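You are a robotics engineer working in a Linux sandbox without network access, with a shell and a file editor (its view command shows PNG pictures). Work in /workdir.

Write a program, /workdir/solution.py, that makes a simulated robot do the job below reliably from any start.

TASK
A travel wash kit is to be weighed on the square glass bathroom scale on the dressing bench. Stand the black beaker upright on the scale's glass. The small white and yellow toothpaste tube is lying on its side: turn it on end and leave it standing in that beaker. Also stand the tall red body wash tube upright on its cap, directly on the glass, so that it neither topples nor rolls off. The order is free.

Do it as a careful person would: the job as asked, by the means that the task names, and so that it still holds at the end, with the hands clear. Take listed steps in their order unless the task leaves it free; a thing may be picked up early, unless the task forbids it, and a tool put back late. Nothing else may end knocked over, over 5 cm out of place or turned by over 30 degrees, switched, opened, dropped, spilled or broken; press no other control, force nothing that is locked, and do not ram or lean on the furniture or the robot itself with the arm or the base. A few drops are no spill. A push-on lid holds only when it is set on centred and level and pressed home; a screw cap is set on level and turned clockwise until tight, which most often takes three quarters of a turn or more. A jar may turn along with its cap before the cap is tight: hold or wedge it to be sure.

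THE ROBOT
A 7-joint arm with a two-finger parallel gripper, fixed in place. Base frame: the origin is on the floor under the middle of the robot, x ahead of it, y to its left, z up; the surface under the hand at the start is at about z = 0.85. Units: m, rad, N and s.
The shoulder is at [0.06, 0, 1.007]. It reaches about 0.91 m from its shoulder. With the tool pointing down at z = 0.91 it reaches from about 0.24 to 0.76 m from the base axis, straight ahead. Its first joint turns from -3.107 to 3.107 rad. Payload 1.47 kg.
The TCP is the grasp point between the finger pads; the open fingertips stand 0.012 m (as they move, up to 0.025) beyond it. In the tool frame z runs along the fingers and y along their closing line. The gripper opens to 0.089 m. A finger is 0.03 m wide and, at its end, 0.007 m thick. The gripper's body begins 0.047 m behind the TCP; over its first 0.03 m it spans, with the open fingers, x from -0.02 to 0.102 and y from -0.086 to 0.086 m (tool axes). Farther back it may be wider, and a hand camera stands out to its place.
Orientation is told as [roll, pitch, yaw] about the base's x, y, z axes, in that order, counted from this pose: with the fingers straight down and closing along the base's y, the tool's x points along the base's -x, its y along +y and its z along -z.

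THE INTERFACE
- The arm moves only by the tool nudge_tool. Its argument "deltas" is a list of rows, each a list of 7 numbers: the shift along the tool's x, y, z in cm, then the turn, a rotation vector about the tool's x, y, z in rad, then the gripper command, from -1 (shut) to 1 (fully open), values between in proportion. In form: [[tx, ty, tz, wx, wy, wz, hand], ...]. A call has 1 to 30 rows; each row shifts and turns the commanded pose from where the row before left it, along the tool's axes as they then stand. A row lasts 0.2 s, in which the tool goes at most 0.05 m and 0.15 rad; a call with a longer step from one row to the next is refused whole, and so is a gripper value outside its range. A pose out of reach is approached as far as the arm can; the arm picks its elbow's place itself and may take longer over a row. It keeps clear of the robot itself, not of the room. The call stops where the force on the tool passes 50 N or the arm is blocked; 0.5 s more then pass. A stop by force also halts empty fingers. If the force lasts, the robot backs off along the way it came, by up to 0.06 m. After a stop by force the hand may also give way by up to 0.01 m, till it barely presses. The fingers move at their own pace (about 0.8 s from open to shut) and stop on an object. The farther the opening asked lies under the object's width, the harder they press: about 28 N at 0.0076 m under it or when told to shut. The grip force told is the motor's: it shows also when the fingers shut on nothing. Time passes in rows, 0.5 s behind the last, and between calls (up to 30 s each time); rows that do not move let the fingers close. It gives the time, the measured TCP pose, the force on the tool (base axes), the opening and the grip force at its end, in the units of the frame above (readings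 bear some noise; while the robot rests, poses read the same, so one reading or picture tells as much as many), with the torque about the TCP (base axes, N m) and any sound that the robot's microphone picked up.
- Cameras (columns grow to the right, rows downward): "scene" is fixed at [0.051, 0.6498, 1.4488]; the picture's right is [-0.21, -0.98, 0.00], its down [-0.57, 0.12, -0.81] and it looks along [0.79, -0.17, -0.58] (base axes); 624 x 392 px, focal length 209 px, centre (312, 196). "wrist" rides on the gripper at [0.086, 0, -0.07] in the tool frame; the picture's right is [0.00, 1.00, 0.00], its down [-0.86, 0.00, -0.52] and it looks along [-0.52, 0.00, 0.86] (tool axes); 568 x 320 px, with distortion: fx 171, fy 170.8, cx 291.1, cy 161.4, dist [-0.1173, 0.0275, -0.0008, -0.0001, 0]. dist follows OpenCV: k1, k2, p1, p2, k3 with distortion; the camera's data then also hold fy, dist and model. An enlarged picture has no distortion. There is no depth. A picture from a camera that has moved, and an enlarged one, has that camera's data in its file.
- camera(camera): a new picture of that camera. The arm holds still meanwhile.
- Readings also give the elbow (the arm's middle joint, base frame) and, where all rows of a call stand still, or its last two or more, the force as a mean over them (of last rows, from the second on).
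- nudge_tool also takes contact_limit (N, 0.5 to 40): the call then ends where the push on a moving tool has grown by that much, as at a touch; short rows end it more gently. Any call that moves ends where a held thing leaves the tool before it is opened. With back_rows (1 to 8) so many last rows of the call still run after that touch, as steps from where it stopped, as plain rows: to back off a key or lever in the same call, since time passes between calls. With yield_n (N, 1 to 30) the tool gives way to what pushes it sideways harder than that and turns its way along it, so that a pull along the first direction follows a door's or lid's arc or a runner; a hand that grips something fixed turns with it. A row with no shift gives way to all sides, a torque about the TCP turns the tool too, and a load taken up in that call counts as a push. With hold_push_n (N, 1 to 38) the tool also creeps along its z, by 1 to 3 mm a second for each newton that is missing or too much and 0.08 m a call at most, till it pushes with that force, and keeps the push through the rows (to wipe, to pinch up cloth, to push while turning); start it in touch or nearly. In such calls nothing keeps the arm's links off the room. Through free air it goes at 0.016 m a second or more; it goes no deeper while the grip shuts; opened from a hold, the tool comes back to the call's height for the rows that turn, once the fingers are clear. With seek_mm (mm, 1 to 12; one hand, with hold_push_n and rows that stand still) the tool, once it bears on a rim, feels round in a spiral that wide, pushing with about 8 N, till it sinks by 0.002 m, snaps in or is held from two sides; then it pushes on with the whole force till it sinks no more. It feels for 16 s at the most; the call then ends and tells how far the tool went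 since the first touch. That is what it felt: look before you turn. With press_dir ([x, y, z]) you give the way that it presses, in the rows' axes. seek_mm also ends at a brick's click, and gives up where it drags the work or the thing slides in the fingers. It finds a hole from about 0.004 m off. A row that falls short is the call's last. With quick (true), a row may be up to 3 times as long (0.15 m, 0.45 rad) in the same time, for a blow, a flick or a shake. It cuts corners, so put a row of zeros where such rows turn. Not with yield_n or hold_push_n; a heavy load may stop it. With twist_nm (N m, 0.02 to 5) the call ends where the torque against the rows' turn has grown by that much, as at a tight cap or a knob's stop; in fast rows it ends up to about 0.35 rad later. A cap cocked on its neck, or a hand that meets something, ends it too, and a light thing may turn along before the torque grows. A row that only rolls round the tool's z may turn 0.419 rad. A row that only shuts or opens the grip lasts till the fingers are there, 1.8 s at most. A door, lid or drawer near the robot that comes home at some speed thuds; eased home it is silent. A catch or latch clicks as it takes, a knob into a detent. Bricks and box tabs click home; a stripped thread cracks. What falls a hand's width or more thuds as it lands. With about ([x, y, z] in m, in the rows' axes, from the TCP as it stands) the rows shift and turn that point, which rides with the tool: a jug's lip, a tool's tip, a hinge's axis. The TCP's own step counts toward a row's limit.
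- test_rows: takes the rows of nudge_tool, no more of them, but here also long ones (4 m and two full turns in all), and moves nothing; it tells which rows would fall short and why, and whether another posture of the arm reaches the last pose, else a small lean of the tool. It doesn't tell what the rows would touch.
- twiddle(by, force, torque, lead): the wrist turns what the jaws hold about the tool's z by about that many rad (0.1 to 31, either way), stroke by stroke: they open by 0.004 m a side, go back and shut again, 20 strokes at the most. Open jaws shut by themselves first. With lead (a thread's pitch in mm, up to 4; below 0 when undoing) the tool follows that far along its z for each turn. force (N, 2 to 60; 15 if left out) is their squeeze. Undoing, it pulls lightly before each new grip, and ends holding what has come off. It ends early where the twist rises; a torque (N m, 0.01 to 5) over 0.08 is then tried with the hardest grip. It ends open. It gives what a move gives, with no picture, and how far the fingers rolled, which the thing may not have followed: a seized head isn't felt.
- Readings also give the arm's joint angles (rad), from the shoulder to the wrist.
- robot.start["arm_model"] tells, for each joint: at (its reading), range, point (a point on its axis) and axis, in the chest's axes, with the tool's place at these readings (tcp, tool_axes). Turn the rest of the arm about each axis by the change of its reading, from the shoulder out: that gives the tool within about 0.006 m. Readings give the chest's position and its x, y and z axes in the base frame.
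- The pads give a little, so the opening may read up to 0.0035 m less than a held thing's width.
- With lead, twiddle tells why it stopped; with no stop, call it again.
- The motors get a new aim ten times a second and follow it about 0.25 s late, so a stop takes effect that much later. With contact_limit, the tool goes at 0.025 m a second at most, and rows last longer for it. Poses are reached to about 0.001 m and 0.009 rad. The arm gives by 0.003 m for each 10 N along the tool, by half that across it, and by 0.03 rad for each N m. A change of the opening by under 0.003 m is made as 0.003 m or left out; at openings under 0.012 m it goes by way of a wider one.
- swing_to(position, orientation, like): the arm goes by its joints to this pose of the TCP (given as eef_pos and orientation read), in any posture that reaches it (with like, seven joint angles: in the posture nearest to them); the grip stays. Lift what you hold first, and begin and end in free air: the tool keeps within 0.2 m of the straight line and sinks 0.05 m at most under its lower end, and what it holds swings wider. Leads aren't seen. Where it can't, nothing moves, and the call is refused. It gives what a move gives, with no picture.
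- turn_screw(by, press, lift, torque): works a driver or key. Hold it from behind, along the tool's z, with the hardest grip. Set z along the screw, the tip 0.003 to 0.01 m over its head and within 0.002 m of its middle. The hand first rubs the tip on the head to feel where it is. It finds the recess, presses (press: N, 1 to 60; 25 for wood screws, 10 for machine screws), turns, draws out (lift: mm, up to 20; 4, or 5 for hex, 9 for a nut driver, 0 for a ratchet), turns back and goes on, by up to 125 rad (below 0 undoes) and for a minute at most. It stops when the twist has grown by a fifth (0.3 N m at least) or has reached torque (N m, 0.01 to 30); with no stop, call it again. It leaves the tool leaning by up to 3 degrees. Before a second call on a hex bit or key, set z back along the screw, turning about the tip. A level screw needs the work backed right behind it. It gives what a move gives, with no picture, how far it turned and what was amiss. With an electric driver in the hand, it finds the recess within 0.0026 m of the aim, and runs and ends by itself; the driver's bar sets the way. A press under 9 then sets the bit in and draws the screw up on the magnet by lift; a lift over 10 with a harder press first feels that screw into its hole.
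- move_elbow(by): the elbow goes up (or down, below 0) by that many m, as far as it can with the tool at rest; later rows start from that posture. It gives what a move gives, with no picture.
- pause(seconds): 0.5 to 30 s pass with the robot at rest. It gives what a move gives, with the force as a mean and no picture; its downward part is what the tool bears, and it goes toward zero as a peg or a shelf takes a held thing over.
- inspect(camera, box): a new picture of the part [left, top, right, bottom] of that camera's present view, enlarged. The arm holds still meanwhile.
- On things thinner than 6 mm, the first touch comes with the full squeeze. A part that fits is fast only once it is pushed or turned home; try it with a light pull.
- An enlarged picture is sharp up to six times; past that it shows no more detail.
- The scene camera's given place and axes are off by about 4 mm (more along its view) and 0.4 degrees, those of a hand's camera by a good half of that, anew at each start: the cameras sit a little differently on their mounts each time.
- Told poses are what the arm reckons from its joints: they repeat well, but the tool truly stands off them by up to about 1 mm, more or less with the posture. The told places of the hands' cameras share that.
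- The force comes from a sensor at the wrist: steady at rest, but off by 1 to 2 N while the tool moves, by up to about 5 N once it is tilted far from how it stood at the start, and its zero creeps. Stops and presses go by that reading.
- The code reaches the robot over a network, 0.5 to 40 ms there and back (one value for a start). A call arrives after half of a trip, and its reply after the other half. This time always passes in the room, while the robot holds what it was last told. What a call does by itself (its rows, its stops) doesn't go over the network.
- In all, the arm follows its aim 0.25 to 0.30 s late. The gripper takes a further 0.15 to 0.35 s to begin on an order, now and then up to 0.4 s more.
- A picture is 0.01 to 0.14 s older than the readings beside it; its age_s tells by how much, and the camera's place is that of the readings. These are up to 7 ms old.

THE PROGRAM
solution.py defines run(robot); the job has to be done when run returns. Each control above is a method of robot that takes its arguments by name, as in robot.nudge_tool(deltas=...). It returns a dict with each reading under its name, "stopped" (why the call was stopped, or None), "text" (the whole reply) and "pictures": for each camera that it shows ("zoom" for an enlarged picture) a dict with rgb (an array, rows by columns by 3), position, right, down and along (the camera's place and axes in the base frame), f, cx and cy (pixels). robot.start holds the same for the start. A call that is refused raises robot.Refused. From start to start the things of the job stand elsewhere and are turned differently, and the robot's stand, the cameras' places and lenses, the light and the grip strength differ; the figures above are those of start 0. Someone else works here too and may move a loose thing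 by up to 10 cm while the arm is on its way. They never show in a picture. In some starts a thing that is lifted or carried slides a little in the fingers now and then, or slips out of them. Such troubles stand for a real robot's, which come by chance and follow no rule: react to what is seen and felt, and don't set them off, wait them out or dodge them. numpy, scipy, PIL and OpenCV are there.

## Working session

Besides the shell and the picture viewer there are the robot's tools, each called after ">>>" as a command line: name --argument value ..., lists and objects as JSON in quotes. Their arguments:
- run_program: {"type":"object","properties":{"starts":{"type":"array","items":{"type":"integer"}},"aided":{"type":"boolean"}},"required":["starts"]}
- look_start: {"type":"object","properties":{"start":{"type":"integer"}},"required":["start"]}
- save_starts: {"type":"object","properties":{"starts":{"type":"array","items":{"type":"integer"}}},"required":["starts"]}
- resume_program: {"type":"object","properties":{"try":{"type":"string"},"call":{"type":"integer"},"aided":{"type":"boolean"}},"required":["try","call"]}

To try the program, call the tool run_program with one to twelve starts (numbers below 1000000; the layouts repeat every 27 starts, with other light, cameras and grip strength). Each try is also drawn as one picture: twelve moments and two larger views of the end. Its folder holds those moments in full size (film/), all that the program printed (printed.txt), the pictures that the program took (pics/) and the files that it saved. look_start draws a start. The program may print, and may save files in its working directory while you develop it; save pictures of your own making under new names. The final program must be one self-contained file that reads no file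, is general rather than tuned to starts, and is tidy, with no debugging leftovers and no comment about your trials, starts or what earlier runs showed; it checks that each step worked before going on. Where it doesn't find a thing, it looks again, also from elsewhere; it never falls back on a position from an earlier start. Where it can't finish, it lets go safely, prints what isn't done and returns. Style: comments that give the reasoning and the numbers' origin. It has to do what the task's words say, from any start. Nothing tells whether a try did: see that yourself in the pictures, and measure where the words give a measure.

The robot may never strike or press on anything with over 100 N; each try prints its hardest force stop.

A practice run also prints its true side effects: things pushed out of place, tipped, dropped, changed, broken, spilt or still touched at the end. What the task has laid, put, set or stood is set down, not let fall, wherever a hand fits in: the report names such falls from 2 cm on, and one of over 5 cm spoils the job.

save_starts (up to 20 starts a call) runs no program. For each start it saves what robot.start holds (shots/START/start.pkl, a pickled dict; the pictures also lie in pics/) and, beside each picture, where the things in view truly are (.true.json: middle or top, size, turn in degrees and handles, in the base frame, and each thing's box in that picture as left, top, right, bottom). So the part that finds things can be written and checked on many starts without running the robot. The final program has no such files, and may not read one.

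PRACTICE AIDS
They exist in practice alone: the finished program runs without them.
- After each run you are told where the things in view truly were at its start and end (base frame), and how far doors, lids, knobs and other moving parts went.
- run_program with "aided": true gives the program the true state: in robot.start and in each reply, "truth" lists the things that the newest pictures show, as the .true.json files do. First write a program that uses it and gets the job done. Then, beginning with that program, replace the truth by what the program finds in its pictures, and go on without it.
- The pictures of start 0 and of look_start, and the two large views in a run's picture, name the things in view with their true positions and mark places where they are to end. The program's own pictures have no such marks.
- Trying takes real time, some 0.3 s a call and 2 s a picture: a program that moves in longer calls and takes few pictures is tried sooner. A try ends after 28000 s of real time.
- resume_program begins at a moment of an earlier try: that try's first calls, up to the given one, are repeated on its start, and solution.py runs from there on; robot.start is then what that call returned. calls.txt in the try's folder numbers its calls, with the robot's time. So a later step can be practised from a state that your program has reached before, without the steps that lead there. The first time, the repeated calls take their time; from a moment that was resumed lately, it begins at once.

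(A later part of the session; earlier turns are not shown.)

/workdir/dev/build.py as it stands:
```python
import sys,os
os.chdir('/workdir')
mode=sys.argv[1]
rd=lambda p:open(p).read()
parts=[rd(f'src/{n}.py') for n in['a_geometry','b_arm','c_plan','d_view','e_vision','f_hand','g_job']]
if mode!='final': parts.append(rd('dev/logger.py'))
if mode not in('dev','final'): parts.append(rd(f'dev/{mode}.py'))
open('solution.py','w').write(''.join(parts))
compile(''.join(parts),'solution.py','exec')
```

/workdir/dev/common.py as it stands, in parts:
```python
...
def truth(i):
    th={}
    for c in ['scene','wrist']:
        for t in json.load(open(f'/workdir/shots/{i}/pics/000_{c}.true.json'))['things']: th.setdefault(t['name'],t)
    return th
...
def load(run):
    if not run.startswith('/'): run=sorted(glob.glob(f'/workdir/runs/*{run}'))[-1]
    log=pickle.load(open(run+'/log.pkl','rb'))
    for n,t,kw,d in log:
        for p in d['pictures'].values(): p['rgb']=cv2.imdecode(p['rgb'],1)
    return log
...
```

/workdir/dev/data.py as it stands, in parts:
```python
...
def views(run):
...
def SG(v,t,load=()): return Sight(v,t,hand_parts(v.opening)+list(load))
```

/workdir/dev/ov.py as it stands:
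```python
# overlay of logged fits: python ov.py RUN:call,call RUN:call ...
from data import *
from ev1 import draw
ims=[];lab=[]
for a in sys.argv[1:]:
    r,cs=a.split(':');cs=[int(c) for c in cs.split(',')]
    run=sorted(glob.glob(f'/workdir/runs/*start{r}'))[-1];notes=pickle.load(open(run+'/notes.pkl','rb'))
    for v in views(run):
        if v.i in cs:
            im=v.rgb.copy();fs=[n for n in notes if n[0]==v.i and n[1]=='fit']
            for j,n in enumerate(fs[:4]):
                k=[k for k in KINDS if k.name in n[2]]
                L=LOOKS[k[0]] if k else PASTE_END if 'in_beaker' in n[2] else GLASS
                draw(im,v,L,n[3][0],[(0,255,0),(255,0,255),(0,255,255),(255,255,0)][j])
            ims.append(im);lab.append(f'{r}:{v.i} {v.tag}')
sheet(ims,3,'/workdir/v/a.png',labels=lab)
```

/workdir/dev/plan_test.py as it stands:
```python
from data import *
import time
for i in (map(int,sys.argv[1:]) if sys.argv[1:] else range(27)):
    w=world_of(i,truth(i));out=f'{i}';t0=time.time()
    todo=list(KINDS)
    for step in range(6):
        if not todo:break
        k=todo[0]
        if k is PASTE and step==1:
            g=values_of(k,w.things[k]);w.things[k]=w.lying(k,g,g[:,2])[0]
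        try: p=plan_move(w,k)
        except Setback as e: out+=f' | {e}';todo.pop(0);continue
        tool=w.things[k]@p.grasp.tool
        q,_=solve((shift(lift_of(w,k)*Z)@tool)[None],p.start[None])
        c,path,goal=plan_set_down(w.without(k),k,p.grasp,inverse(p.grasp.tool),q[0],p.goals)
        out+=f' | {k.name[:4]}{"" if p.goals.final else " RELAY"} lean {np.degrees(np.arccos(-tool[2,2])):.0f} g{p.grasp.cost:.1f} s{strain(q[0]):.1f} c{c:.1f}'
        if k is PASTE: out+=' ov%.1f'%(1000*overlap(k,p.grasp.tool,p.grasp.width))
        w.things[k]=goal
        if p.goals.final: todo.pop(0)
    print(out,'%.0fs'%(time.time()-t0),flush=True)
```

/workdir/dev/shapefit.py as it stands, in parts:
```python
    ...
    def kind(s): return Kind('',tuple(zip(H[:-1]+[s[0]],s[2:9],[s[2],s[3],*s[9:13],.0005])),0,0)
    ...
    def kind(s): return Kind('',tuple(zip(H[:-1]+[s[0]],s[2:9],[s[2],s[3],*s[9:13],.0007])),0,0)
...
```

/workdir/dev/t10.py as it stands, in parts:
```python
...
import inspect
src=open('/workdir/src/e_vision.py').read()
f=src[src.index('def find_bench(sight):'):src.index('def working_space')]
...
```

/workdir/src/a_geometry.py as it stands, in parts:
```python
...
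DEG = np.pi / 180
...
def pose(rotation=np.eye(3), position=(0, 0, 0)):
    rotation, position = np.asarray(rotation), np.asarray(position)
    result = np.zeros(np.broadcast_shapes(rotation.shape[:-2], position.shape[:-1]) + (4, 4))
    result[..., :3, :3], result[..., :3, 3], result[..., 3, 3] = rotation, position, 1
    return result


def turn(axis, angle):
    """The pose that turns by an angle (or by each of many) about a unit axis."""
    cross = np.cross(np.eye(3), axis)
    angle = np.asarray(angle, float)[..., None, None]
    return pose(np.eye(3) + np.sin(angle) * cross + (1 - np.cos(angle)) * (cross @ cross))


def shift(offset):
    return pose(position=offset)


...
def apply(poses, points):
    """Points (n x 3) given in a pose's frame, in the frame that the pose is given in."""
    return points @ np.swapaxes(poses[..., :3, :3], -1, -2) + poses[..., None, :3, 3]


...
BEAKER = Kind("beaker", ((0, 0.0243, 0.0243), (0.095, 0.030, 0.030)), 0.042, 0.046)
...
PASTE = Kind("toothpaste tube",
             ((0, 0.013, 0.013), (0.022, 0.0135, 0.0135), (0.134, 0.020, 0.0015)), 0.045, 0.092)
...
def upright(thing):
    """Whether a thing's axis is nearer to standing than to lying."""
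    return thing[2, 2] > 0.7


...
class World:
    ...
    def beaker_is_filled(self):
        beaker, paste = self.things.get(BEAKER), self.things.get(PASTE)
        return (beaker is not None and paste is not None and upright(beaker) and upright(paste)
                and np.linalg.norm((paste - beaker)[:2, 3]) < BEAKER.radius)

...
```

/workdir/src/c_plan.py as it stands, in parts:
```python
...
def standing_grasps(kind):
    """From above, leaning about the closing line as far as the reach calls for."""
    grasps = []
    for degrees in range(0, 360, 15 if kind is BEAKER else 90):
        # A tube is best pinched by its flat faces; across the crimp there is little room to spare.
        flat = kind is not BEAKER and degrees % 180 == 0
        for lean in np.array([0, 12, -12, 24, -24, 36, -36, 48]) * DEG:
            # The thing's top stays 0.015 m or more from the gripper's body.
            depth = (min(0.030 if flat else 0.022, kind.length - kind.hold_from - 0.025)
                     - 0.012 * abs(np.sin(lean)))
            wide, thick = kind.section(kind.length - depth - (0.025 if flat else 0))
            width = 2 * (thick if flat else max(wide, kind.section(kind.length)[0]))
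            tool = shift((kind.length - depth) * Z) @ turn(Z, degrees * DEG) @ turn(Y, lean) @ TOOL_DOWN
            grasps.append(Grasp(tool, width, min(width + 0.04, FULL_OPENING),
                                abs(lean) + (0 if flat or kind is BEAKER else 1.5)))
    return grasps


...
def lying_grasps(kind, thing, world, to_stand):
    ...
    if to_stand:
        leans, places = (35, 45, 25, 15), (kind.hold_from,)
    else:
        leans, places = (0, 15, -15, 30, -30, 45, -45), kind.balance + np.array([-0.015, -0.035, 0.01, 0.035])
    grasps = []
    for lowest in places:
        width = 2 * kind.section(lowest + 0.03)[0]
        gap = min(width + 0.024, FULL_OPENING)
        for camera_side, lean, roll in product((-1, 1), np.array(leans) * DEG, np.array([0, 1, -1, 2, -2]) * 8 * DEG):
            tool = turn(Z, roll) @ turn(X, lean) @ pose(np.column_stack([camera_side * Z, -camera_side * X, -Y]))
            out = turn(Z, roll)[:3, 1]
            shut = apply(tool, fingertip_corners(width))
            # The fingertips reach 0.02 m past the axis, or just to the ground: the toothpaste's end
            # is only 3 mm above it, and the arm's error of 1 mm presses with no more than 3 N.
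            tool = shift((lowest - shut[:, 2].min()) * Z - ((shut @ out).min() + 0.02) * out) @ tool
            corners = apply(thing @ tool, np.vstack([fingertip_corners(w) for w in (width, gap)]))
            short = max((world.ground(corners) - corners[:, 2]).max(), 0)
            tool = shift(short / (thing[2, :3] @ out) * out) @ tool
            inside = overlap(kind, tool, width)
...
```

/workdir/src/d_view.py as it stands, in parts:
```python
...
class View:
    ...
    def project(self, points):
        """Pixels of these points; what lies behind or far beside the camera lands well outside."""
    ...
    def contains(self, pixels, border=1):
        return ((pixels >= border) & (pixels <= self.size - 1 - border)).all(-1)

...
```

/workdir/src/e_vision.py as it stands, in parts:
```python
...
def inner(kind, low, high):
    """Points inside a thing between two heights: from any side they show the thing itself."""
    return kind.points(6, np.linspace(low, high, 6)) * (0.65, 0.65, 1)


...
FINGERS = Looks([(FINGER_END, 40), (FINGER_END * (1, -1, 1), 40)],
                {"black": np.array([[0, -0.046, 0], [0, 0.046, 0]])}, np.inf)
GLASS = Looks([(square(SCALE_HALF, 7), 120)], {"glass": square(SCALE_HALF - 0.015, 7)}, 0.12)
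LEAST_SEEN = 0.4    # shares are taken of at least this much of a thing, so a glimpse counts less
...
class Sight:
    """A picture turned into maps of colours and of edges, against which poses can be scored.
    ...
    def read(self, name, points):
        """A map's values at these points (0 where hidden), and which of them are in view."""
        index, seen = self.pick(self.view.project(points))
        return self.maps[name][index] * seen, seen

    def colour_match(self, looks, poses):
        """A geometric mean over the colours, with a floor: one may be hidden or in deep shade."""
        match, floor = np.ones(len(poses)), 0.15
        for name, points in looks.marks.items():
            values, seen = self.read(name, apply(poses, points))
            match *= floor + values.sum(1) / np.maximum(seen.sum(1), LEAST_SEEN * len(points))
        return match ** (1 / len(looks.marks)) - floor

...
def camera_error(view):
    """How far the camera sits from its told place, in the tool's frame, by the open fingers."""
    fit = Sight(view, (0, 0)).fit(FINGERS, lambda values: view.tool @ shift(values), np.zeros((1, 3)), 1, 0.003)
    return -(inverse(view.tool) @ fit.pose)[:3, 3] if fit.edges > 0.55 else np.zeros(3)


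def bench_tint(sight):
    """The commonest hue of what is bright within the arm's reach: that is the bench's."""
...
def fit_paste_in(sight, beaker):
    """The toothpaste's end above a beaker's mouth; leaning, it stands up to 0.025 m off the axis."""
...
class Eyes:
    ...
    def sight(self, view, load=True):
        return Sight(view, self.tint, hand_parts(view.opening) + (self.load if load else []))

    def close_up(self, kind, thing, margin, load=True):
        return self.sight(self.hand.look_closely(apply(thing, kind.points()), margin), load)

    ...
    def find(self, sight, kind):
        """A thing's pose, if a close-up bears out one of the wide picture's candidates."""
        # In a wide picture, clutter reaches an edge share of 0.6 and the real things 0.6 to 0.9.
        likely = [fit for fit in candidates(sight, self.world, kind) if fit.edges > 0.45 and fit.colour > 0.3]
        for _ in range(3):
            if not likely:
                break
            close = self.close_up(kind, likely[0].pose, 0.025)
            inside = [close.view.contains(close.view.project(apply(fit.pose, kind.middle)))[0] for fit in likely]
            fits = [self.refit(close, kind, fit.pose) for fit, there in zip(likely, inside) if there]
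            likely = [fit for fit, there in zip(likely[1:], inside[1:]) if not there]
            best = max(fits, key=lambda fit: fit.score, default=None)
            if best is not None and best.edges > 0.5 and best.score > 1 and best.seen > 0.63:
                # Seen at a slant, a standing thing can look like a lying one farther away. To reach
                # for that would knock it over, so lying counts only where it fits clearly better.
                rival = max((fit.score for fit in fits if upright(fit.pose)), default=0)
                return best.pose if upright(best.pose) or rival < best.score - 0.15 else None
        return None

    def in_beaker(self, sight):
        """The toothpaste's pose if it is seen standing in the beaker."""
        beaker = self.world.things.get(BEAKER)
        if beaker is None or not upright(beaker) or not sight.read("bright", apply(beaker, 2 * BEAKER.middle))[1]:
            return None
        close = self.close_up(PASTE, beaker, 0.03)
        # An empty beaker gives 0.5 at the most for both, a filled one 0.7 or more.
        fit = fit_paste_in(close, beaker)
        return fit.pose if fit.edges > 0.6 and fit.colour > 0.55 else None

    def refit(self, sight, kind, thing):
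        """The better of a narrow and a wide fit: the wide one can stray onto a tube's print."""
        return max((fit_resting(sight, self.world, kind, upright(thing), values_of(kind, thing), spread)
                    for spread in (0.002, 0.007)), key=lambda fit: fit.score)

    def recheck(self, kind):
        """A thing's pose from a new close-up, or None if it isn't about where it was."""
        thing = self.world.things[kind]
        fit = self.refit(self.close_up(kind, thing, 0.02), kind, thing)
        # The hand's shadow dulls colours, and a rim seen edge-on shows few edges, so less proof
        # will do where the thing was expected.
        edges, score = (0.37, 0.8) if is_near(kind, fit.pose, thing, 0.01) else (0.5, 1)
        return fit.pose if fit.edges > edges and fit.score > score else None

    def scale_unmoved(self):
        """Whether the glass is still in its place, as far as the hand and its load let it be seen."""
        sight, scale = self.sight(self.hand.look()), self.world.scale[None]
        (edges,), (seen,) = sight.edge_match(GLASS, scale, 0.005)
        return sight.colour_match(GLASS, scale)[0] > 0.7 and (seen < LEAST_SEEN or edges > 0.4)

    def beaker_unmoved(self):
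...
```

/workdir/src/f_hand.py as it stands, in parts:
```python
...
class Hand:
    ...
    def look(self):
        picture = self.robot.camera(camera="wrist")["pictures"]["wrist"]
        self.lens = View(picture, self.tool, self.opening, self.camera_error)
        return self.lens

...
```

```bash
cd /workdir && python - <<'EOF'
p='src/e_vision.py';s=open(p).read()
old=s[s.index('    def in_beaker(self, sight):'):s.index('    def refit(self')]
new='''    def in_beaker(self, sight):
        """The toothpaste's pose if it is seen standing in the beaker."""
        beaker = self.world.things.get(BEAKER)
        if beaker is None or not upright(beaker):
            return None
        if not sight.read("bright", apply(beaker, 2 * BEAKER.middle))[1]:
            return None
        close = self.close_up(PASTE, beaker, 0.03)
        fit = fit_paste_in(close, beaker)
        # In shade the tube is more grey than white, but it always covers the black of the mouth.
        # An outline that has settled on the rim of an empty beaker is a quarter black or more.
        black = close.read("black", apply(fit.pose, inner(PASTE, 0.09, 0.13)))[0].mean()
        return fit.pose if fit.edges > 0.55 and black < 0.13 else None

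'''
s=s.replace(old,new)
s=s.replace('''        thing = self.world.things[kind]
        fit = self.refit(self.close_up(kind, thing, 0.02), kind, thing)
''','''        if kind is PASTE and self.world.beaker_is_filled():
            return self.in_beaker(self.sight(self.hand.look()))
        thing = self.world.things[kind]
        fit = self.refit(self.close_up(kind, thing, 0.02), kind, thing)
''')
s=s.replace('''        return sight.colour_match(GLASS, scale)[0] > 0.7 and (seen < LEAST_SEEN or edges > 0.4)
''','''        # A sharp outline is proof enough; the arm's shadow can dull the colour.
        return edges > 0.7 or (sight.colour_match(GLASS, scale)[0] > 0.65
                               and (seen < LEAST_SEEN or edges > 0.4))
''')
open(p,'w').write(s)
EOF
cd dev && cat > t21.py <<'EOF'
from data import *
R=[]
for run in sorted(glob.glob('/workdir/runs/0'+sys.argv[1]+'*')):
    if run[-2:] in('62','67','73'): continue
    notes=pickle.load(open(run+'/notes.pkl','rb'))
    fits={n:r for n,name,tag,r in notes if name=='fit' and tag=='in_beaker'}
    tint=None
    for v in views(run):
        if tint is None and v.tag.startswith('search') and not v.zoom: tint=bench_tint(SG(v,(0,0)))
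        if v.i in fits and 'toothpaste tube' in v.truth:
            r=fits[v.i];s=SG(v,tint)
            p,b=(np.array(v.truth[k]['centre']) for k in('toothpaste tube','beaker'))
            f=np.linalg.norm((p-b)[:2])<.025 and p[2]>b[2]
            R.append((f,run[-11:],v.i,r[1],r[2],s.read("black", apply(r[0], inner(PASTE, 0.09, 0.13)))[0].mean()))
F=[r for r in R if r[0]];E=[r for r in R if not r[0]];print(len(F),len(E))
for r in sorted(F,key=lambda r:-r[5])[:5]: print('filled',r[1:3],'e%.2f c%.2f bl%.2f'%r[3:])
for r in sorted([e for e in E if e[3]>.45],key=lambda r:r[5])[:8]: print('empty',r[1:3],'e%.2f c%.2f bl%.2f'%r[3:])
EOF
python t21.py '[01][7890-1]'; cd .. && awk 'length>110{print FILENAME": "FNR": "length}' src/*.py
```

```text
120 188
filled ('011_start18', 68) e0.66 c0.95 bl0.06
filled ('009_start68', 170) e0.86 c0.55 bl0.05
filled ('/011_start0', 76) e0.75 c0.18 bl0.05
filled ('009_start68', 142) e0.86 c0.57 bl0.04
filled ('011_start14', 131) e0.74 c0.19 bl0.04
empty ('/011_start6', 45) e0.57 c0.79 bl0.29
empty ('008_start63', 117) e0.45 c0.28 bl0.29
empty ('009_start80', 73) e0.56 c0.78 bl0.29
empty ('009_start80', 35) e0.58 c0.71 bl0.31
empty ('011_start18', 181) e0.56 c0.56 bl0.31
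empty ('/011_start6', 87) e0.54 c0.74 bl0.34
empty ('008_start60', 35) e0.52 c0.69 bl0.35
empty ('008_start60', 64) e0.59 c0.65 bl0.38
src/c_plan.py: 79: 118
src/c_plan.py: 80: 113
src/e_vision.py: 180: 112
src/e_vision.py: 388: 113
```

```bash
cd /workdir && python - <<'EOF'
p='src/e_vision.py';s=open(p).read()
s=s.replace("black < 0.13 else None","black < 0.15 else None")
s=s.replace('''    fit = Sight(view, (0, 0)).fit(FINGERS, lambda values: view.tool @ shift(values), np.zeros((1, 3)), 1, 0.003)
''','''    sight = Sight(view, (0, 0))
    fit = sight.fit(FINGERS, lambda values: view.tool @ shift(values), np.zeros((1, 3)), 1, 0.003)
''')
s=s.replace('''            inside = [close.view.contains(close.view.project(apply(fit.pose, kind.middle)))[0] for fit in likely]
''','''            middles = np.vstack([apply(fit.pose, kind.middle) for fit in likely])
            inside = close.view.contains(close.view.project(middles))
''')
open(p,'w').write(s)
p='src/c_plan.py';s=open(p).read()
s=s.replace('''        for camera_side, lean, roll in product((-1, 1), np.array(leans) * DEG, np.array([0, 1, -1, 2, -2]) * 8 * DEG):
            tool = turn(Z, roll) @ turn(X, lean) @ pose(np.column_stack([camera_side * Z, -camera_side * X, -Y]))
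''','''        for camera_side, lean, roll in product((-1, 1), np.array(leans) * DEG, rolls):
            across = pose(np.column_stack([camera_side * Z, -camera_side * X, -Y]))
            tool = turn(Z, roll) @ turn(X, lean) @ across
''')
s=s.replace('''    grasps = []
    for lowest in places:
''','''    rolls = np.array([0, 8, -8, 16, -16]) * DEG     # about the thing's axis
    grasps = []
    for lowest in places:
''')
open(p,'w').write(s)
EOF
awk 'length>106{print FILENAME": "FNR": "length}' src/*.py; python dev/build.py dev && cd dev && time python plan_test.py | tail -5
```

```text
src/a_geometry.py: 223: 107
src/c_plan.py: 74: 110
src/c_plan.py: 94: 107
src/e_vision.py: 124: 108
src/e_vision.py: 384: 110
22 | beak lean 0 g0.0 s0.0 c0.2 | toot lean 41 g0.6 s0.2 c0.6 ov2.5 | body lean 0 g0.0 s0.0 c0.8 2s
23 | beak lean 0 g0.0 s0.1 c0.3 | toot RELAY lean 6 g0.0 s0.0 c1.1 ov9.7 | toot lean 41 g0.6 s0.4 c0.7 ov2.5 | body lean 12 g0.2 s0.0 c0.9 2s
24 | beak lean 12 g0.2 s0.0 c0.7 | toot lean 21 g0.9 s0.0 c1.0 ov2.7 | body lean 12 g0.2 s0.1 c0.9 1s
25 | beak lean 12 g0.2 s0.0 c0.3 | toot RELAY lean 25 g1.2 s0.1 c2.1 ov6.7 | toot lean 31 g0.7 s0.1 c0.6 ov2.8 | body lean 0 g0.0 s0.0 c0.9 3s
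26 | beak lean 0 g0.0 s0.0 c0.2 | toot lean 21 g0.9 s1.1 c0.8 ov2.7 | body lean 0 g0.0 s0.0 c0.9 2s
real	0m43.678s
user	0m43.709s
sys	0m0.058s
```

>>> run_program --starts '[100,101,102,103,104,105,106,107,108,109,110,111]' --aided true

```text
start 100: the program ran to its end; ended at 166 s after 109 calls; force stops 0; side effects: none; picture: runs/012_start100/film.png
truly, at the start (base frame, m): beaker middle [0.515, 0.375, 0.898], turned -60.0 degrees; bathroom scale middle [0.22, 0.349, 0.862], turned -90.0 degrees; toothpaste tube middle [0.704, 0.333, 0.864], turned 167.0 degrees; body wash tube middle [-0.003, 0.409, 0.952], turned -101.0 degrees
truly, at the end (base frame, m): beaker middle [0.246, 0.376, 0.923], turned -30.0 degrees; bathroom scale middle [0.22, 0.349, 0.862], turned -90.0 degrees; toothpaste tube middle [0.248, 0.372, 0.947], turned 150.0 degrees; body wash tube middle [0.142, 0.423, 0.977], turned -120.0 degrees; toothpaste flip cap middle [0.244, 0.375, 0.882], turned to -0.0 degrees (shut 0.0, open 130.0); body wash flip cap middle [0.142, 0.423, 0.878], turned to -0.0 degrees (shut 0.0, open 130.0)
truly, parts that move: toothpaste flip cap turns from 0 (shut) to 130 (open) degrees: 0 at the start, 0 to 0 on the way, -0 at the end; ultrasonic cleaner start button slides from 0 (shut) to 3 (open) mm: -0 at the start, -0 to -0 on the way, -0 at the end; body wash flip cap turns from 0 (shut) to 130 (open) degrees: -0 at the start, -0 to -0 on the way, -0 at the end
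Done: the beaker stands on the scale's glass.
Done: the toothpaste tube stands in the beaker on the scale.
Done: the body wash tube stands on the scale's glass.
real 334s

start 101: the program ran to its end; ended at 87 s after 59 calls; force stops 0; side effects: none; picture: runs/012_start101/film.png
truly, at the start (base frame, m): beaker middle [0.832, -0.108, 0.898], turned 69.0 degrees; bathroom scale middle [0.454, 0.125, 0.862], turned 40.0 degrees; toothpaste tube middle [0.805, -0.288, 0.864], turned -17.0 degrees; body wash tube middle [0.351, 0.402, 0.952], turned 110.0 degrees
truly, at the end (base frame, m): beaker middle [0.468, 0.108, 0.923], turned -168.0 degrees; bathroom scale middle [0.454, 0.125, 0.862], turned 40.0 degrees; toothpaste tube middle [0.805, -0.288, 0.864], turned -17.0 degrees; body wash tube middle [0.464, 0.229, 0.977], turned 90.0 degrees; body wash flip cap middle [0.464, 0.229, 0.878], turned to -0.0 degrees (shut 0.0, open 130.0)
truly, parts that move: steriliser start button slides from 0 (shut) to 3 (open) mm: -0 at the start, -0 to -0 on the way, -0 at the end; toothpaste flip cap turns from 0 (shut) to 130 (open) degrees: 0 at the start, 0 to 0 on the way, 0 at the end; make-up mirror glass turns from 0 (shut) to 40 (open) degrees: 0 at the start, 0 to 0 on the way, 0 at the end; make-up mirror button slides from 0 (shut) to 3 (open) mm: -0 at the start, -0 to -0 on the way, -0 at the end; electric toothbrush button slides from 0 (shut) to 2 (open) mm: -0 at the start, -0 to -0 on the way, -0 at the end; ultrasonic cleaner start button slides from 0 (shut) to 3 (open) mm: -0 at the start, -0 to -0 on the way, -0 at the end; body wash flip cap turns from 0 (shut) to 130 (open) degrees: -0 at the start, -0 to -0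 on the way, -0 at the end
The beaker is not as expected; looking again.
Done: the beaker stands on the scale's glass.
Done: the toothpaste tube stands in the beaker on the scale.
Done: the body wash tube stands on the scale's glass.
real 171s

start 102: the program ran to its end; ended at 159 s after 101 calls; force stops 0; side effects: none; picture: runs/012_start102/film.png
truly, at the start (base frame, m): beaker middle [0.622, -0.144, 0.898], turned 5.0 degrees; bathroom scale middle [0.44, 0.149, 0.862], turned -140.0 degrees; toothpaste tube middle [0.721, -0.108, 0.864], turned 127.0 degrees; body wash tube middle [0.273, 0.471, 0.952], turned 85.0 degrees
truly, at the end (base frame, m): beaker middle [0.488, 0.093, 0.923], turned 35.0 degrees; bathroom scale middle [0.44, 0.149, 0.862], turned -140.0 degrees; toothpaste tube middle [0.489, 0.099, 0.947], turned -75.0 degrees; body wash tube middle [0.449, 0.254, 0.977], turned 45.0 degrees; body wash flip cap middle [0.449, 0.254, 0.878], turned to -0.0 degrees (shut 0.0, open 130.0)
truly, parts that move: toothpaste flip cap turns from 0 (shut) to 130 (open) degrees: 0 at the start, 0 to 0 on the way, -0 at the end; ultrasonic cleaner start button slides from 0 (shut) to 3 (open) mm: -0 at the start, -0 to -0 on the way, -0 at the end; make-up mirror button slides from 0 (shut) to 3 (open) mm: -0 at the start, -0 to -0 on the way, -0 at the end; body wash flip cap turns from 0 (shut) to 130 (open) degrees: -0 at the start, -0 to -0 on the way, -0 at the end; roller heater switch turns from -10 (shut) to 10 (open) degrees: -10 at the start, -10 to -10 on the way, -10 at the end
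Done: the beaker stands on the scale's glass.
Done: the toothpaste tube stands in the beaker on the scale.
Done: the body wash tube stands on the scale's glass.
real 307s

start 103: the program ran to its end; ended at 174 s after 118 calls; force stops 0; side effects: none; picture: runs/012_start103/film.png
truly, at the start (base frame, m): beaker middle [0.612, 0.018, 0.898], turned 129.0 degrees; bathroom scale middle [0.491, 0.209, 0.862], turned -135.0 degrees; toothpaste tube middle [0.826, -0.013, 0.864], turned -45.0 degrees; body wash tube middle [0.356, 0.393, 0.952], turned 160.0 degrees
truly, at the end (base frame, m): beaker middle [0.539, 0.16, 0.923], turned 140.0 degrees; bathroom scale middle [0.491, 0.209, 0.862], turned -135.0 degrees; toothpaste tube middle [0.538, 0.162, 0.947], turned 75.0 degrees; body wash tube middle [0.488, 0.314, 0.977], turned 150.0 degrees; body wash flip cap middle [0.488, 0.314, 0.878], turned to -0.0 degrees (shut 0.0, open 130.0); soaking beaker middle [0.445, 0.552, 0.893], turned -135.0 degrees
truly, parts that move: toothpaste flip cap turns from 0 (shut) to 130 (open) degrees: 0 at the start, 0 to 0 on the way, -0 at the end; body wash flip cap turns from 0 (shut) to 130 (open) degrees: -0 at the start, -0 to -0 on the way, -0 at the end; steriliser start button slides from 0 (shut) to 3 (open) mm: -0 at the start, -0 to -0 on the way, -0 at the end; ultrasonic cleaner start button slides from 0 (shut) to 3 (open) mm: -0 at the start, -0 to -0 on the way, -0 at the end; make-up mirror button slides from 0 (shut) to 3 (open) mm: -0 at the start, -0 to -0 on the way, -0 at the end; roller heater switch turns from -10 (shut) to 10 (open) degrees: -10 at the start, -10 to -10 on the way, -10 at the end
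The beaker is not as expected; looking again.
  [45] stopped in row 6: the held thing left the tool; the commanded pose is now the measured one
Setback: the toothpaste tube has slipped in the fingers.
The toothpaste tube is not as expected; looking again.
Done: the beaker stands on the scale's glass.
Done: the toothpaste tube stands in the beaker on the scale.
Done: the body wash tube stands on the scale's glass.
real 336s

start 104: the program ran to its end; ended at 268 s after 177 calls; force stops 0; side effects: none; picture: runs/012_start104/film.png
truly, at the start (base frame, m): beaker middle [0.339, 0.273, 0.898], turned -151.0 degrees; bathroom scale middle [0.186, 0.397, 0.862], turned -131.0 degrees; toothpaste tube middle [0.653, 0.042, 0.864], turned 126.0 degrees; body wash tube middle [-0.015, 0.619, 0.952], turned 101.0 degrees
truly, at the end (base frame, m): beaker middle [0.239, 0.349, 0.923], turned -136.0 degrees; bathroom scale middle [0.186, 0.397, 0.862], turned -131.0 degrees; toothpaste tube middle [0.234, 0.353, 0.947], turned -30.0 degrees; body wash tube middle [0.176, 0.502, 0.977], turned 75.0 degrees; soother middle [0.512, 0.36, 0.863], turned -65.0 degrees; press-on nail middle [0.568, 0.309, 0.867], turned -45.0 degrees; press-on nail middle [0.579, 0.298, 0.867], turned -45.0 degrees; press-on nail middle [0.59, 0.286, 0.867], turned -45.0 degrees; press-on nail middle [0.602, 0.275, 0.867], turned -45.0 degrees; press-on nail stand middle [0.59, 0.286, 0.858], turned -45.0 degrees; press-on nail middle [0.613, 0.264, 0.867], turned -45.0 degrees
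truly, parts that move: toothpaste flip cap turns from 0 (shut) to 130 (open) degrees: 0 at the start, 0 to 0 on the way, -0 at the end; make-up mirror glass turns from 0 (shut) to 40 (open) degrees: 0 at the start, 0 to 0 on the way, 0 at the end; make-up mirror button slides from 0 (shut) to 3 (open) mm: -0 at the start, -0 to -0 on the way, -0 at the end; steriliser start button slides from 0 (shut) to 3 (open) mm: -0 at the start, -0 to -0 on the way, -0 at the end; ultrasonic cleaner start button slides from 0 (shut) to 3 (open) mm: -0 at the start, -0 to -0 on the way, -0 at the end; body wash flip cap turns from 0 (shut) to 130 (open) degrees: -0 at the start, -0 to -0 on the way, -0 at the end
  [68] stopped in row 9: the held thing left the tool; the commanded pose is now the measured one
Setback: the toothpaste tube has slipped in the fingers.
  [91] stopped in row 15: the held thing left the tool; the commanded pose is now the measured on
Setback: the toothpaste tube has slipped in the fingers.
Done: the beaker stands on the scale's glass.
Done: the toothpaste tube stands in the beaker on the scale.
Done: the body wash tube stands on the scale's glass.
real 492s

start 105: the program ran to its end; ended at 145 s after 92 calls; force stops 0; side effects: none; picture: runs/012_start105/film.png
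truly, at the start (base frame, m): beaker middle [0.344, -0.612, 0.898], turned 85.0 degrees; bathroom scale middle [0.343, -0.177, 0.862], turned -179.0 degrees; toothpaste tube middle [0.293, -0.404, 0.864], turned 148.0 degrees; body wash tube middle [0.295, 0.098, 0.952], turned -4.0 degrees; toothpaste flip cap middle [0.238, -0.37, 0.866], turned to 0.0 degrees (shut 0.0, open 130.0)
truly, at the end (base frame, m): beaker middle [0.342, -0.249, 0.923], turned -154.0 degrees; bathroom scale middle [0.343, -0.177, 0.862], turned -179.0 degrees; toothpaste tube middle [0.341, -0.25, 0.947], turned 59.0 degrees; body wash tube middle [0.416, -0.101, 0.977], turned -29.0 degrees; body wash flip cap middle [0.416, -0.101, 0.878], turned to -0.0 degrees (shut 0.0, open 130.0); comb middle [0.57, -0.265, 0.852], turned -92.0 degrees
truly, parts that move: toothpaste flip cap turns from 0 (shut) to 130 (open) degrees: 0 at the start, 0 to 0 on the way, -0 at the end; ultrasonic cleaner start button slides from 0 (shut) to 3 (open) mm: -0 at the start, -0 to -0 on the way, -0 at the end; steriliser start button slides from 0 (shut) to 3 (open) mm: -0 at the start, -0 to -0 on the way, -0 at the end; body wash flip cap turns from 0 (shut) to 130 (open) degrees: -0 at the start, -0 to -0 on the way, -0 at the end; ultrasonic cleaner lid turns from 0 (shut) to 95 (open) degrees: -0 at the start, -0 to -0 on the way, -0 at the end; steriliser lid turns from 0 (shut) to 98 (open) degrees: -0 at the start, -0 to -0 on the way, -0 at the end
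Done: the beaker stands on the scale's glass.
Done: the toothpaste tube stands in the beaker on the scale.
Done: the body wash tube stands on the scale's glass.
real 279s

start 106: the program ran to its end; ended at 158 s after 105 calls; force stops 0; side effects: none; picture: runs/012_start106/film.png
truly, at the start (base frame, m): beaker middle [0.704, 0.031, 0.898], turned 96.0 degrees; bathroom scale middle [0.527, 0.173, 0.862], turned -135.0 degrees; toothpaste tube middle [0.808, -0.182, 0.864], turned -154.0 degrees; body wash tube middle [0.248, 0.494, 0.952], turned -87.0 degrees
truly, at the end (base frame, m): beaker middle [0.578, 0.122, 0.923], turned 111.0 degrees; bathroom scale middle [0.527, 0.173, 0.862], turned -135.0 degrees; toothpaste tube middle [0.582, 0.118, 0.947], turned 90.0 degrees; body wash tube middle [0.525, 0.278, 0.977], turned -120.0 degrees; body wash flip cap middle [0.525, 0.278, 0.878], turned to -0.0 degrees (shut 0.0, open 130.0)
truly, parts that move: toothpaste flip cap turns from 0 (shut) to 130 (open) degrees: 0 at the start, 0 to 0 on the way, -0 at the end; ultrasonic cleaner start button slides from 0 (shut) to 3 (open) mm: -0 at the start, -0 to -0 on the way, -0 at the end; make-up mirror glass turns from 0 (shut) to 40 (open) degrees: 0 at the start, 0 to 0 on the way, 0 at the end; body wash flip cap turns from 0 (shut) to 130 (open) degrees: -0 at the start, -0 to -0 on the way, -0 at the end; roller heater switch turns from -10 (shut) to 10 (open) degrees: -10 at the start, -10 to -10 on the way, -10 at the end
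Done: the beaker stands on the scale's glass.
Done: the toothpaste tube stands in the beaker on the scale.
Done: the body wash tube stands on the scale's glass.
real 291s

start 107: the program ran to its end; ended at 296 s after 200 calls; force stops 0; side effects: none; picture: runs/012_start107/film.png
truly, at the start (base frame, m): beaker middle [0.33, -0.407, 0.898], turned -135.0 degrees; bathroom scale middle [0.395, -0.2, 0.862], turned 180.0 degrees; toothpaste tube middle [0.487, -0.652, 0.864], turned -104.0 degrees; body wash tube middle [0.365, 0.222, 0.952], turned -175.0 degrees
truly, at the end (base frame, m): beaker middle [0.395, -0.274, 0.923], turned -115.0 degrees; bathroom scale middle [0.395, -0.2, 0.862], turned 180.0 degrees; toothpaste tube middle [0.388, -0.279, 0.947], turned 60.0 degrees; body wash tube middle [0.468, -0.125, 0.977], turned 135.0 degrees
truly, parts that move: body wash flip cap turns from 0 (shut) to 130 (open) degrees: -0 at the start, -0 to -0 on the way, -0 at the end; ultrasonic cleaner start button slides from 0 (shut) to 3 (open) mm: -0 at the start, -0 to -0 on the way, -0 at the end; toothpaste flip cap turns from 0 (shut) to 130 (open) degrees: 0 at the start, 0 to 0 on the way, -0 at the end; ultrasonic cleaner lid turns from 0 (shut) to 95 (open) degrees: -0 at the start, -0 to -0 on the way, -0 at the end; steriliser lid turns from 0 (shut) to 98 (open) degrees: -0 at the start, -0 to -0 on the way, -0 at the end; roller heater switch turns from -10 (shut) to 10 (open) degrees: -10 at the start, -10 to -10 on the way, -10 at the end; make-up mirror glass turns from 0 (shut) to 40 (open) degrees: 0 at the start, 0 to 0 on the way, 0 at the end; nail lamp button slides from 0 (shut) to 3 (open) mm: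 -0 at the start, -0 to -0 on the way, -0 at the end
The toothpaste tube is not as expected; looking again.
Setback: could not get the fingers round the toothpaste tube.
  [119] stopped in row 9: the held thing left the tool; the commanded pose is now the measured one
Setback: the toothpaste tube has slipped in the fingers.
The toothpaste tube is not as expected; looking again.
Done: the beaker stands on the scale's glass.
Done: the toothpaste tube stands in the beaker on the scale.
Done: the body wash tube stands on the scale's glass.
real 525s

start 108: the program ran to its end; ended at 124 s after 79 calls; force stops 0; side effects: none; picture: runs/012_start108/film.png
truly, at the start (base frame, m): beaker middle [0.622, -0.038, 0.898], turned -165.0 degrees; bathroom scale middle [0.456, 0.173, 0.862], turned -135.0 degrees; toothpaste tube middle [0.809, -0.131, 0.864], turned -26.0 degrees; body wash tube middle [0.211, 0.518, 0.952], turned 62.0 degrees
truly, at the end (base frame, m): beaker middle [0.507, 0.125, 0.923], turned -150.0 degrees; bathroom scale middle [0.456, 0.173, 0.862], turned -135.0 degrees; toothpaste tube middle [0.508, 0.121, 0.947], turned 120.0 degrees; body wash tube middle [0.452, 0.278, 0.977], turned 15.0 degrees; toothpaste flip cap middle [0.506, 0.125, 0.882], turned to -0.0 degrees (shut 0.0, open 130.0); body wash flip cap middle [0.452, 0.278, 0.878], turned to -0.0 degrees (shut 0.0, open 130.0)
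truly, parts that move: toothpaste flip cap turns from 0 (shut) to 130 (open) degrees: 0 at the start, 0 to 0 on the way, -0 at the end; make-up mirror button slides from 0 (shut) to 3 (open) mm: -0 at the start, -0 to -0 on the way, -0 at the end; ultrasonic cleaner start button slides from 0 (shut) to 3 (open) mm: -0 at the start, -0 to -0 on the way, -0 at the end; body wash flip cap turns from 0 (shut) to 130 (open) degrees: -0 at the start, -0 to -0 on the way, -0 at the end; roller heater switch turns from -10 (shut) to 10 (open) degrees: -10 at the start, -10 to -10 on the way, -10 at the end; ultrasonic cleaner lid turns from 0 (shut) to 95 (open) degrees: -0 at the start, -0 to -0 on the way, -0 at the end
Done: the beaker stands on the scale's glass.
Done: the toothpaste tube stands in the beaker on the scale.
Done: the body wash tube stands on the scale's glass.
real 232s

start 109: the program ran to its end; ended at 122 s after 78 calls; force stops 0; side effects: none; picture: runs/012_start109/film.png
truly, at the start (base frame, m): beaker middle [0.682, -0.003, 0.898], turned 91.0 degrees; bathroom scale middle [0.491, 0.138, 0.862], turned -135.0 degrees; toothpaste tube middle [0.764, -0.207, 0.864], turned 41.0 degrees; body wash tube middle [0.297, 0.431, 0.952], turned 38.0 degrees
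truly, at the end (base frame, m): beaker middle [0.544, 0.083, 0.923], turned 105.0 degrees; bathroom scale middle [0.491, 0.138, 0.862], turned -135.0 degrees; toothpaste tube middle [0.548, 0.079, 0.947], turned 105.0 degrees; body wash tube middle [0.486, 0.243, 0.977], turned 0.0 degrees; body wash flip cap middle [0.486, 0.243, 0.878], turned to -0.0 degrees (shut 0.0, open 130.0)
truly, parts that move: toothpaste flip cap turns from 0 (shut) to 130 (open) degrees: 0 at the start, 0 to 0 on the way, -0 at the end; body wash flip cap turns from 0 (shut) to 130 (open) degrees: -0 at the start, -0 to -0 on the way, -0 at the end; roller heater switch turns from -10 (shut) to 10 (open) degrees: -10 at the start, -10 to -10 on the way, -10 at the end; ultrasonic cleaner start button slides from 0 (shut) to 3 (open) mm: -0 at the start, -0 to -0 on the way, -0 at the end
Done: the beaker stands on the scale's glass.
Done: the toothpaste tube stands in the beaker on the scale.
Done: the body wash tube stands on the scale's glass.
real 250s

start 110: the program ran to its end; ended at 155 s after 108 calls; force stops 0; side effects: none; picture: runs/012_start110/film.png
truly, at the start (base frame, m): beaker middle [0.641, 0.058, 0.898], turned 128.0 degrees; bathroom scale middle [0.421, 0.209, 0.862], turned -135.0 degrees; toothpaste tube middle [0.703, -0.082, 0.864], turned 74.0 degrees; body wash tube middle [0.234, 0.305, 0.952], turned 92.0 degrees; brooch middle [0.463, 0.404, 0.858], turned -135.0 degrees; bangle middle [0.429, 0.469, 0.86], turned -135.0 degrees; trinket dish middle [0.449, 0.449, 0.857], turned -45.0 degrees; signet ring middle [0.495, 0.431, 0.858], turned -135.0 degrees; soaking beaker middle [0.375, 0.552, 0.893], turned -135.0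 degrees; comb middle [0.59, 0.286, 0.852], turned -47.0 degrees
truly, at the end (base frame, m): beaker middle [0.476, 0.157, 0.923], turned 143.0 degrees; bathroom scale middle [0.421, 0.209, 0.862], turned -135.0 degrees; toothpaste tube middle [0.482, 0.152, 0.947], turned 121.0 degrees; body wash tube middle [0.421, 0.31, 0.977], turned 75.0 degrees; body wash flip cap middle [0.421, 0.31, 0.878], turned to -0.0 degrees (shut 0.0, open 130.0); comb middle [0.59, 0.286, 0.852], turned -47.0 degrees; brooch middle [0.463, 0.404, 0.858], turned -135.0 degrees
truly, parts that move: body wash flip cap turns from 0 (shut) to 130 (open) degrees: -0 at the start, -0 to -0 on the way, -0 at the end; toothpaste flip cap turns from 0 (shut) to 130 (open) degrees: 0 at the start, 0 to 0 on the way, -0 at the end; teeth drawer slides from 0 (shut) to 380 (open) mm: 0 at the start, 0 to 0 on the way, 0 at the end; steriliser start button slides from 0 (shut) to 3 (open) mm: -0 at the start, -0 to -0 on the way, -0 at the end; ultrasonic cleaner start button slides from 0 (shut) to 3 (open) mm: -0 at the start, -0 to -0 on the way, -0 at the end; steriliser lid turns from 0 (shut) to 98 (open) degrees: -0 at the start, -0 to -0 on the way, -0 at the end; soaps drawer slides from 0 (shut) to 380 (open) mm: 0 at the start, 0 to 0 on the way, 0 at the end; make-up mirror button slides from 0 (shut) to 3 (open) mm: -0 at the start, -0 to -0 on the way, -0 at the end
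The toothpaste tube is not as expected; looking again.
Done: the beaker stands on the scale's glass.
Done: the toothpaste tube stands in the beaker on the scale.
Done: the body wash tube stands on the scale's glass.
real 294s

start 111: the program ran to its end; ended at 119 s after 77 calls; force stops 0; side effects: none; picture: runs/012_start111/film.png
truly, at the start (base frame, m): beaker middle [0.612, -0.15, 0.898], turned 0.0 degrees; bathroom scale middle [0.456, 0.173, 0.862], turned -135.0 degrees; toothpaste tube middle [0.694, 0.023, 0.864], turned -38.0 degrees; body wash tube middle [0.266, 0.44, 0.952], turned -15.0 degrees
truly, at the end (base frame, m): beaker middle [0.511, 0.119, 0.923], turned 30.0 degrees; bathroom scale middle [0.456, 0.173, 0.862], turned -135.0 degrees; toothpaste tube middle [0.51, 0.113, 0.947], turned 106.0 degrees; body wash tube middle [0.449, 0.286, 0.977], turned -45.0 degrees; body wash flip cap middle [0.449, 0.286, 0.878], turned to -0.0 degrees (shut 0.0, open 130.0)
truly, parts that move: toothpaste flip cap turns from 0 (shut) to 130 (open) degrees: 0 at the start, 0 to 0 on the way, -0 at the end; body wash flip cap turns from 0 (shut) to 130 (open) degrees: -0 at the start, -0 to -0 on the way, -0 at the end; roller heater switch turns from -10 (shut) to 10 (open) degrees: -10 at the start, -10 to -10 on the way, -10 at the end; ultrasonic cleaner start button slides from 0 (shut) to 3 (open) mm: -0 at the start, -0 to -0 on the way, -0 at the end
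Done: the beaker stands on the scale's glass.
Done: the toothpaste tube stands in the beaker on the scale.
Done: the body wash tube stands on the scale's glass.
real 239s
```

```bash
cd /workdir/dev && python notes.py start101 0 60 | cut -c1-200 | head -90; python t21.py '12'
```

```text
0 start t0 [ 0.379 -0.098  1.207] op 0.0888 F [0. 0. 0.] 
      fit start [ 0.379 -0.099  1.206] ly e0.74 c0.92 s1.00 
1 swing_to t2 [0.451 0.016 1.242] op 0.0888 F [0.1 0.  0.1] 
2 swing_to t5 [0.475 0.175 1.269] op 0.0888 F [-0.4  0.2  0.2] 
3 camera search 
      fit search [0.452 0.126 0.875] up e0.84 c1.00 s1.00 
      fit find beaker [ 0.832 -0.107  0.85 ] up e0.77 c0.78 s1.00 err [-0.  1. -1.]
      fit find beaker [ 0.832 -0.107  0.85 ] up e0.77 c0.78 s1.00 err [-0.  1. -1.]
      fit find beaker [ 0.832 -0.107  0.85 ] up e0.77 c0.78 s1.00 err [-0.  1. -1.]
      fit find beaker [ 0.907 -0.179  0.874] ly e0.34 c0.82 s1.00 err [ 40. -39. -21.]
      fit find beaker [ 0.811 -0.087  0.874] ly e0.78 c0.82 s1.00 err [ 13. -12. -21.]
      fit find beaker [ 0.812 -0.087  0.874] ly e0.78 c0.82 s1.00 err [ 13. -12. -21.]
4 inspect find beaker [400, 20, 495, 81]
      fit find beaker [ 0.815 -0.088  0.874] ly e0.60 c0.81 s1.00 err [ 14. -16. -21.]
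      fit find beaker [ 0.816 -0.088  0.874] ly e0.60 c0.81 s1.00 err [ 14. -16. -21.]
      fit find beaker [ 0.815 -0.088  0.874] ly e0.60 c0.81 s1.00 err [ 14. -16. -21.]
      fit find beaker [ 0.815 -0.088  0.874] ly e0.60 c0.81 s1.00 err [ 14. -16. -21.]
      fit find beaker [ 0.831 -0.106  0.85 ] up e0.90 c0.76 s1.00 err [-1.  2. -1.]
      fit find beaker [ 0.83  -0.106  0.85 ] up e0.90 c0.76 s1.00 err [-2.  2. -1.]
      fit find beaker [ 0.831 -0.106  0.85 ] up e0.90 c0.76 s1.00 err [-1.  2. -1.]
      fit find beaker [ 0.831 -0.106  0.85 ] up e0.90 c0.76 s1.00 err [-1.  2. -1.]
      fit find beaker [ 0.831 -0.106  0.85 ] up e0.90 c0.76 s1.00 err [-1.  2. -1.]
      fit find beaker [ 0.83  -0.106  0.85 ] up e0.90 c0.76 s1.00 err [-2.  2. -1.]
     find beaker -> [ 0.83  -0.106  0.85 ]
5 inspect in_beaker [408, 4, 522, 78]
      fit in_beaker [ 0.823 -0.084  0.855] up e0.38 c0.00 s1.00 err [-9. 24.  4.]
     in_beaker -> None
      fit find toothpaste tube [0.103 0.741 0.85 ] up e0.51 c0.62 s1.00 err [-702. 1029.   53.]
      fit find toothpaste tube [ 0.825 -0.262  0.85 ] up e0.11 c0.26 s1.00 err [20. 26. 53.]
      fit find toothpaste tube [ 0.871 -0.307  0.866] ly e0.77 c0.79 s1.00 err [ 2.  0. -5.]
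      fit find toothpaste tube [0.098 0.751 0.866] ly e0.54 c0.50 s1.00 err [-749. 1091.   -5.]
6 inspect find toothpaste tube [430, 62, 524, 125]
      fit find toothpaste tube [ 0.87  -0.308  0.866] ly e0.91 c0.78 s1.00 err [ 1. -0. -5.]
      fit find toothpaste tube [ 0.87  -0.308  0.866] ly e0.91 c0.78 s1.00 err [ 1. -0. -5.]
     find toothpaste tube -> [ 0.87  -0.308  0.866]
      fit find body wash tube [0.353 0.402 0.85 ] up e0.73 c0.85 s1.00 err [ 2.  0. -0.]
      fit find body wash tube [0.307 0.591 0.85 ] up e0.44 c0.70 s1.00 err [-44. 189.  -0.]
      fit find body wash tube [0.307 0.591 0.85 ] up e0.44 c0.70 s1.00 err [-44. 189.  -0.]
      fit find body wash tube [0.233 0.662 0.879] ly e0.41 c0.70 s1.00 err [-156.  353.  -87.]
      fit find body wash tube [0.336 0.514 0.879] ly e0.35 c0.53 s1.00 err [-58. 203. -87.]
      fit find body wash tube [0.364 0.387 0.879] ly e0.26 c0.63 s1.00 err [-58.  55. -87.]
7 inspect find body wash tube [129, 124, 225, 177]
      fit find body wash tube [0.353 0.399 0.85 ] up e0.76 c0.89 s1.00 err [ 2. -3. -0.]
      fit find body wash tube [0.353 0.399 0.85 ] up e0.75 c0.91 s1.00 err [ 2. -3. -0.]
     find body wash tube -> [0.353 0.399 0.85 ]
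    search -> ['beaker', 'body wash tube', 'scale', 'toothpaste tube'] (array([0.215, 0.213]), 45)
8 swing_to t11 [0.678 0.06  1.152] op 0.0888 F [0.  0.3 0.2] 
9 swing_to t13 [ 0.797 -0.074  0.994] op 0.0888 F [0.1 0.  0.3] 
10 inspect recheck beaker [236, 59, 347, 200]
      fit recheck beaker [ 0.836 -0.106  0.85 ] up e0.11 c0.41 s1.00 err [ 21. -56.  -1.]
      fit recheck beaker [ 0.852 -0.096  0.85 ] up e0.27 c0.70 s1.00 err [ 37. -46.  -1.]
     recheck beaker -> None
11 camera search 
      fit find beaker [ 0.815 -0.051  0.85 ] up e0.81 c0.87 s1.00 err [-0. -1. -1.]
      fit find beaker [ 0.815 -0.051  0.85 ] up e0.81 c0.87 s1.00 err [-0. -1. -1.]
      fit find beaker [ 0.871 -0.064  0.85 ] up e0.28 c0.72 s1.00 err [ 56. -14.  -1.]
      fit find beaker [ 0.941 -0.158  0.874] ly e0.34 c0.99 s1.00 err [109. -64. -21.]
      fit find beaker [ 0.914 -0.06   0.874] ly e0.51 c0.83 s1.00 err [ 65. -44. -21.]
      fit find beaker [ 0.824 -0.067  0.874] ly e0.42 c0.92 s1.00 err [ 44. -49. -21.]
      fit find beaker [ 0.852 -0.094  0.85 ] up e0.23 c0.71 s1.00 err [ 37. -44.  -1.]
12 inspect find beaker [245, 0, 415, 189]
      fit find beaker [ 0.813 -0.05   0.85 ] up e0.87 c0.84 s1.00 err [-2. -0. -1.]
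      fit find beaker [ 0.813 -0.05   0.85 ] up e0.87 c0.84 s1.00 err [-2. -0. -1.]
      fit find beaker [ 0.813 -0.05   0.85 ] up e0.87 c0.84 s1.00 err [-2. -0. -1.]
      fit find beaker [ 0.813 -0.05   0.85 ] up e0.87 c0.84 s1.00 err [-2. -0. -1.]
      fit find beaker [ 0.916 -0.062  0.874] ly e0.43 c0.84 s1.00 err [ 67. -45. -21.]
      fit find beaker [ 0.915 -0.061  0.874] ly e0.43 c0.84 s1.00 err [ 67. -45. -21.]
     find beaker -> [ 0.813 -0.05   0.85 ]
    search -> ['beaker'] (array([0.215, 0.213]), 45)
13 swing_to t16 [ 0.797 -0.073  0.995] op 0.0888 F [0.  0.1 0.2] 
14 swing_to t19 [ 0.76  -0.049  1.181] op 0.0888 F [0.3 0.6 0.8] 
15 swing_to t20 [ 0.781 -0.05   1.002] op 0.0888 F [ 0.4 -0.1  0.4] 
16 inspect recheck beaker [232, 95, 345, 207]
      fit recheck beaker [ 0.815 -0.048  0.85 ] up e0.90 c1.00 s1.00 err [ 0.  2. -1.]
      fit recheck beaker [ 0.815 -0.048  0.85 ] up e0.90 c1.00 s1.00 err [ 0.  2. -1.]
     recheck beaker -> [ 0.815 -0.048  0.85 ]
17 nudge_tool t21 [ 0.783 -0.048  1.   ] op 0.0888 F [0.  0.3 0. ] 
18 nudge_tool t25 [ 0.815 -0.048  0.927] op 0.0888 F [0.  0.1 0. ] 
19 inspect recheck beaker [190, 125, 386, 320]
      fit recheck beaker [ 0.816 -0.049  0.85 ] up e0.85 c0.99 s0.72 err [ 1.  1. -1.]
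      fit recheck beaker [ 0.816 -0.049  0.85 ] up e0.85 c0.99 s0.72 err [ 1.  1. -1.]
     recheck beaker -> [ 0.816 -0.049  0.85 ]
20 nudge_tool t27 [ 0.815 -0.049  0.927] op 0.0581 F [-0.2  0.1 -0.1] 
21 nudge_tool t30 [ 0.815 -0.049  0.976] op 0.0581 F [ 0.   0.2 -0.6] 
22 inspect in_hand beaker [181, 112, 395, 320]
      fit in_hand beaker [ 0.816 -0.048  0.897] up e0.57 c0.98 s0.29 err [-0.  0. -1.]
     in_hand beaker -> [-0.032 -0.     0.071]
23 nudge_tool t36 [0.601 0.055 0.98 ] op 0.0581 F [ 0.1  0.2 -0.4] 
24 nudge_tool t40 [0.469 0.108 0.977] op 0.0581 F [ 0.2 -0.2 -0.6] 
25 inspect in_hand beaker [181, 112, 395, 320]
22 35
filled ('12_start104', 176) e0.73 c0.54 bl0.08
filled ('12_start104', 150) e0.73 c0.53 bl0.07
filled ('12_start107', 199) e0.84 c0.22 bl0.02
filled ('12_start111', 76) e0.79 c1.00 bl0.02
filled ('12_start107', 169) e0.83 c0.23 bl0.02
empty ('12_start101', 58) e0.58 c0.96 bl0.06
empty ('12_start100', 34) e0.55 c0.93 bl0.07
empty ('12_start101', 35) e0.58 c0.95 bl0.07
empty ('12_start100', 59) e0.53 c0.91 bl0.09
empty ('12_start107', 32) e0.47 c0.73 bl0.30
empty ('12_start102', 27) e0.47 c0.65 bl0.51
empty ('12_start102', 52) e0.53 c0.59 bl0.55
empty ('12_start111', 27) e0.45 c0.47 bl0.60
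```

```bash
cd /workdir/dev && python ov.py 101:35,58 100:34,59 104:176 107:199 80:35,73 60:64 && python -c "
from PIL import Image; print(Image.open('/workdir/v/a.png').size)"
```

```text
(1704, 960)
```

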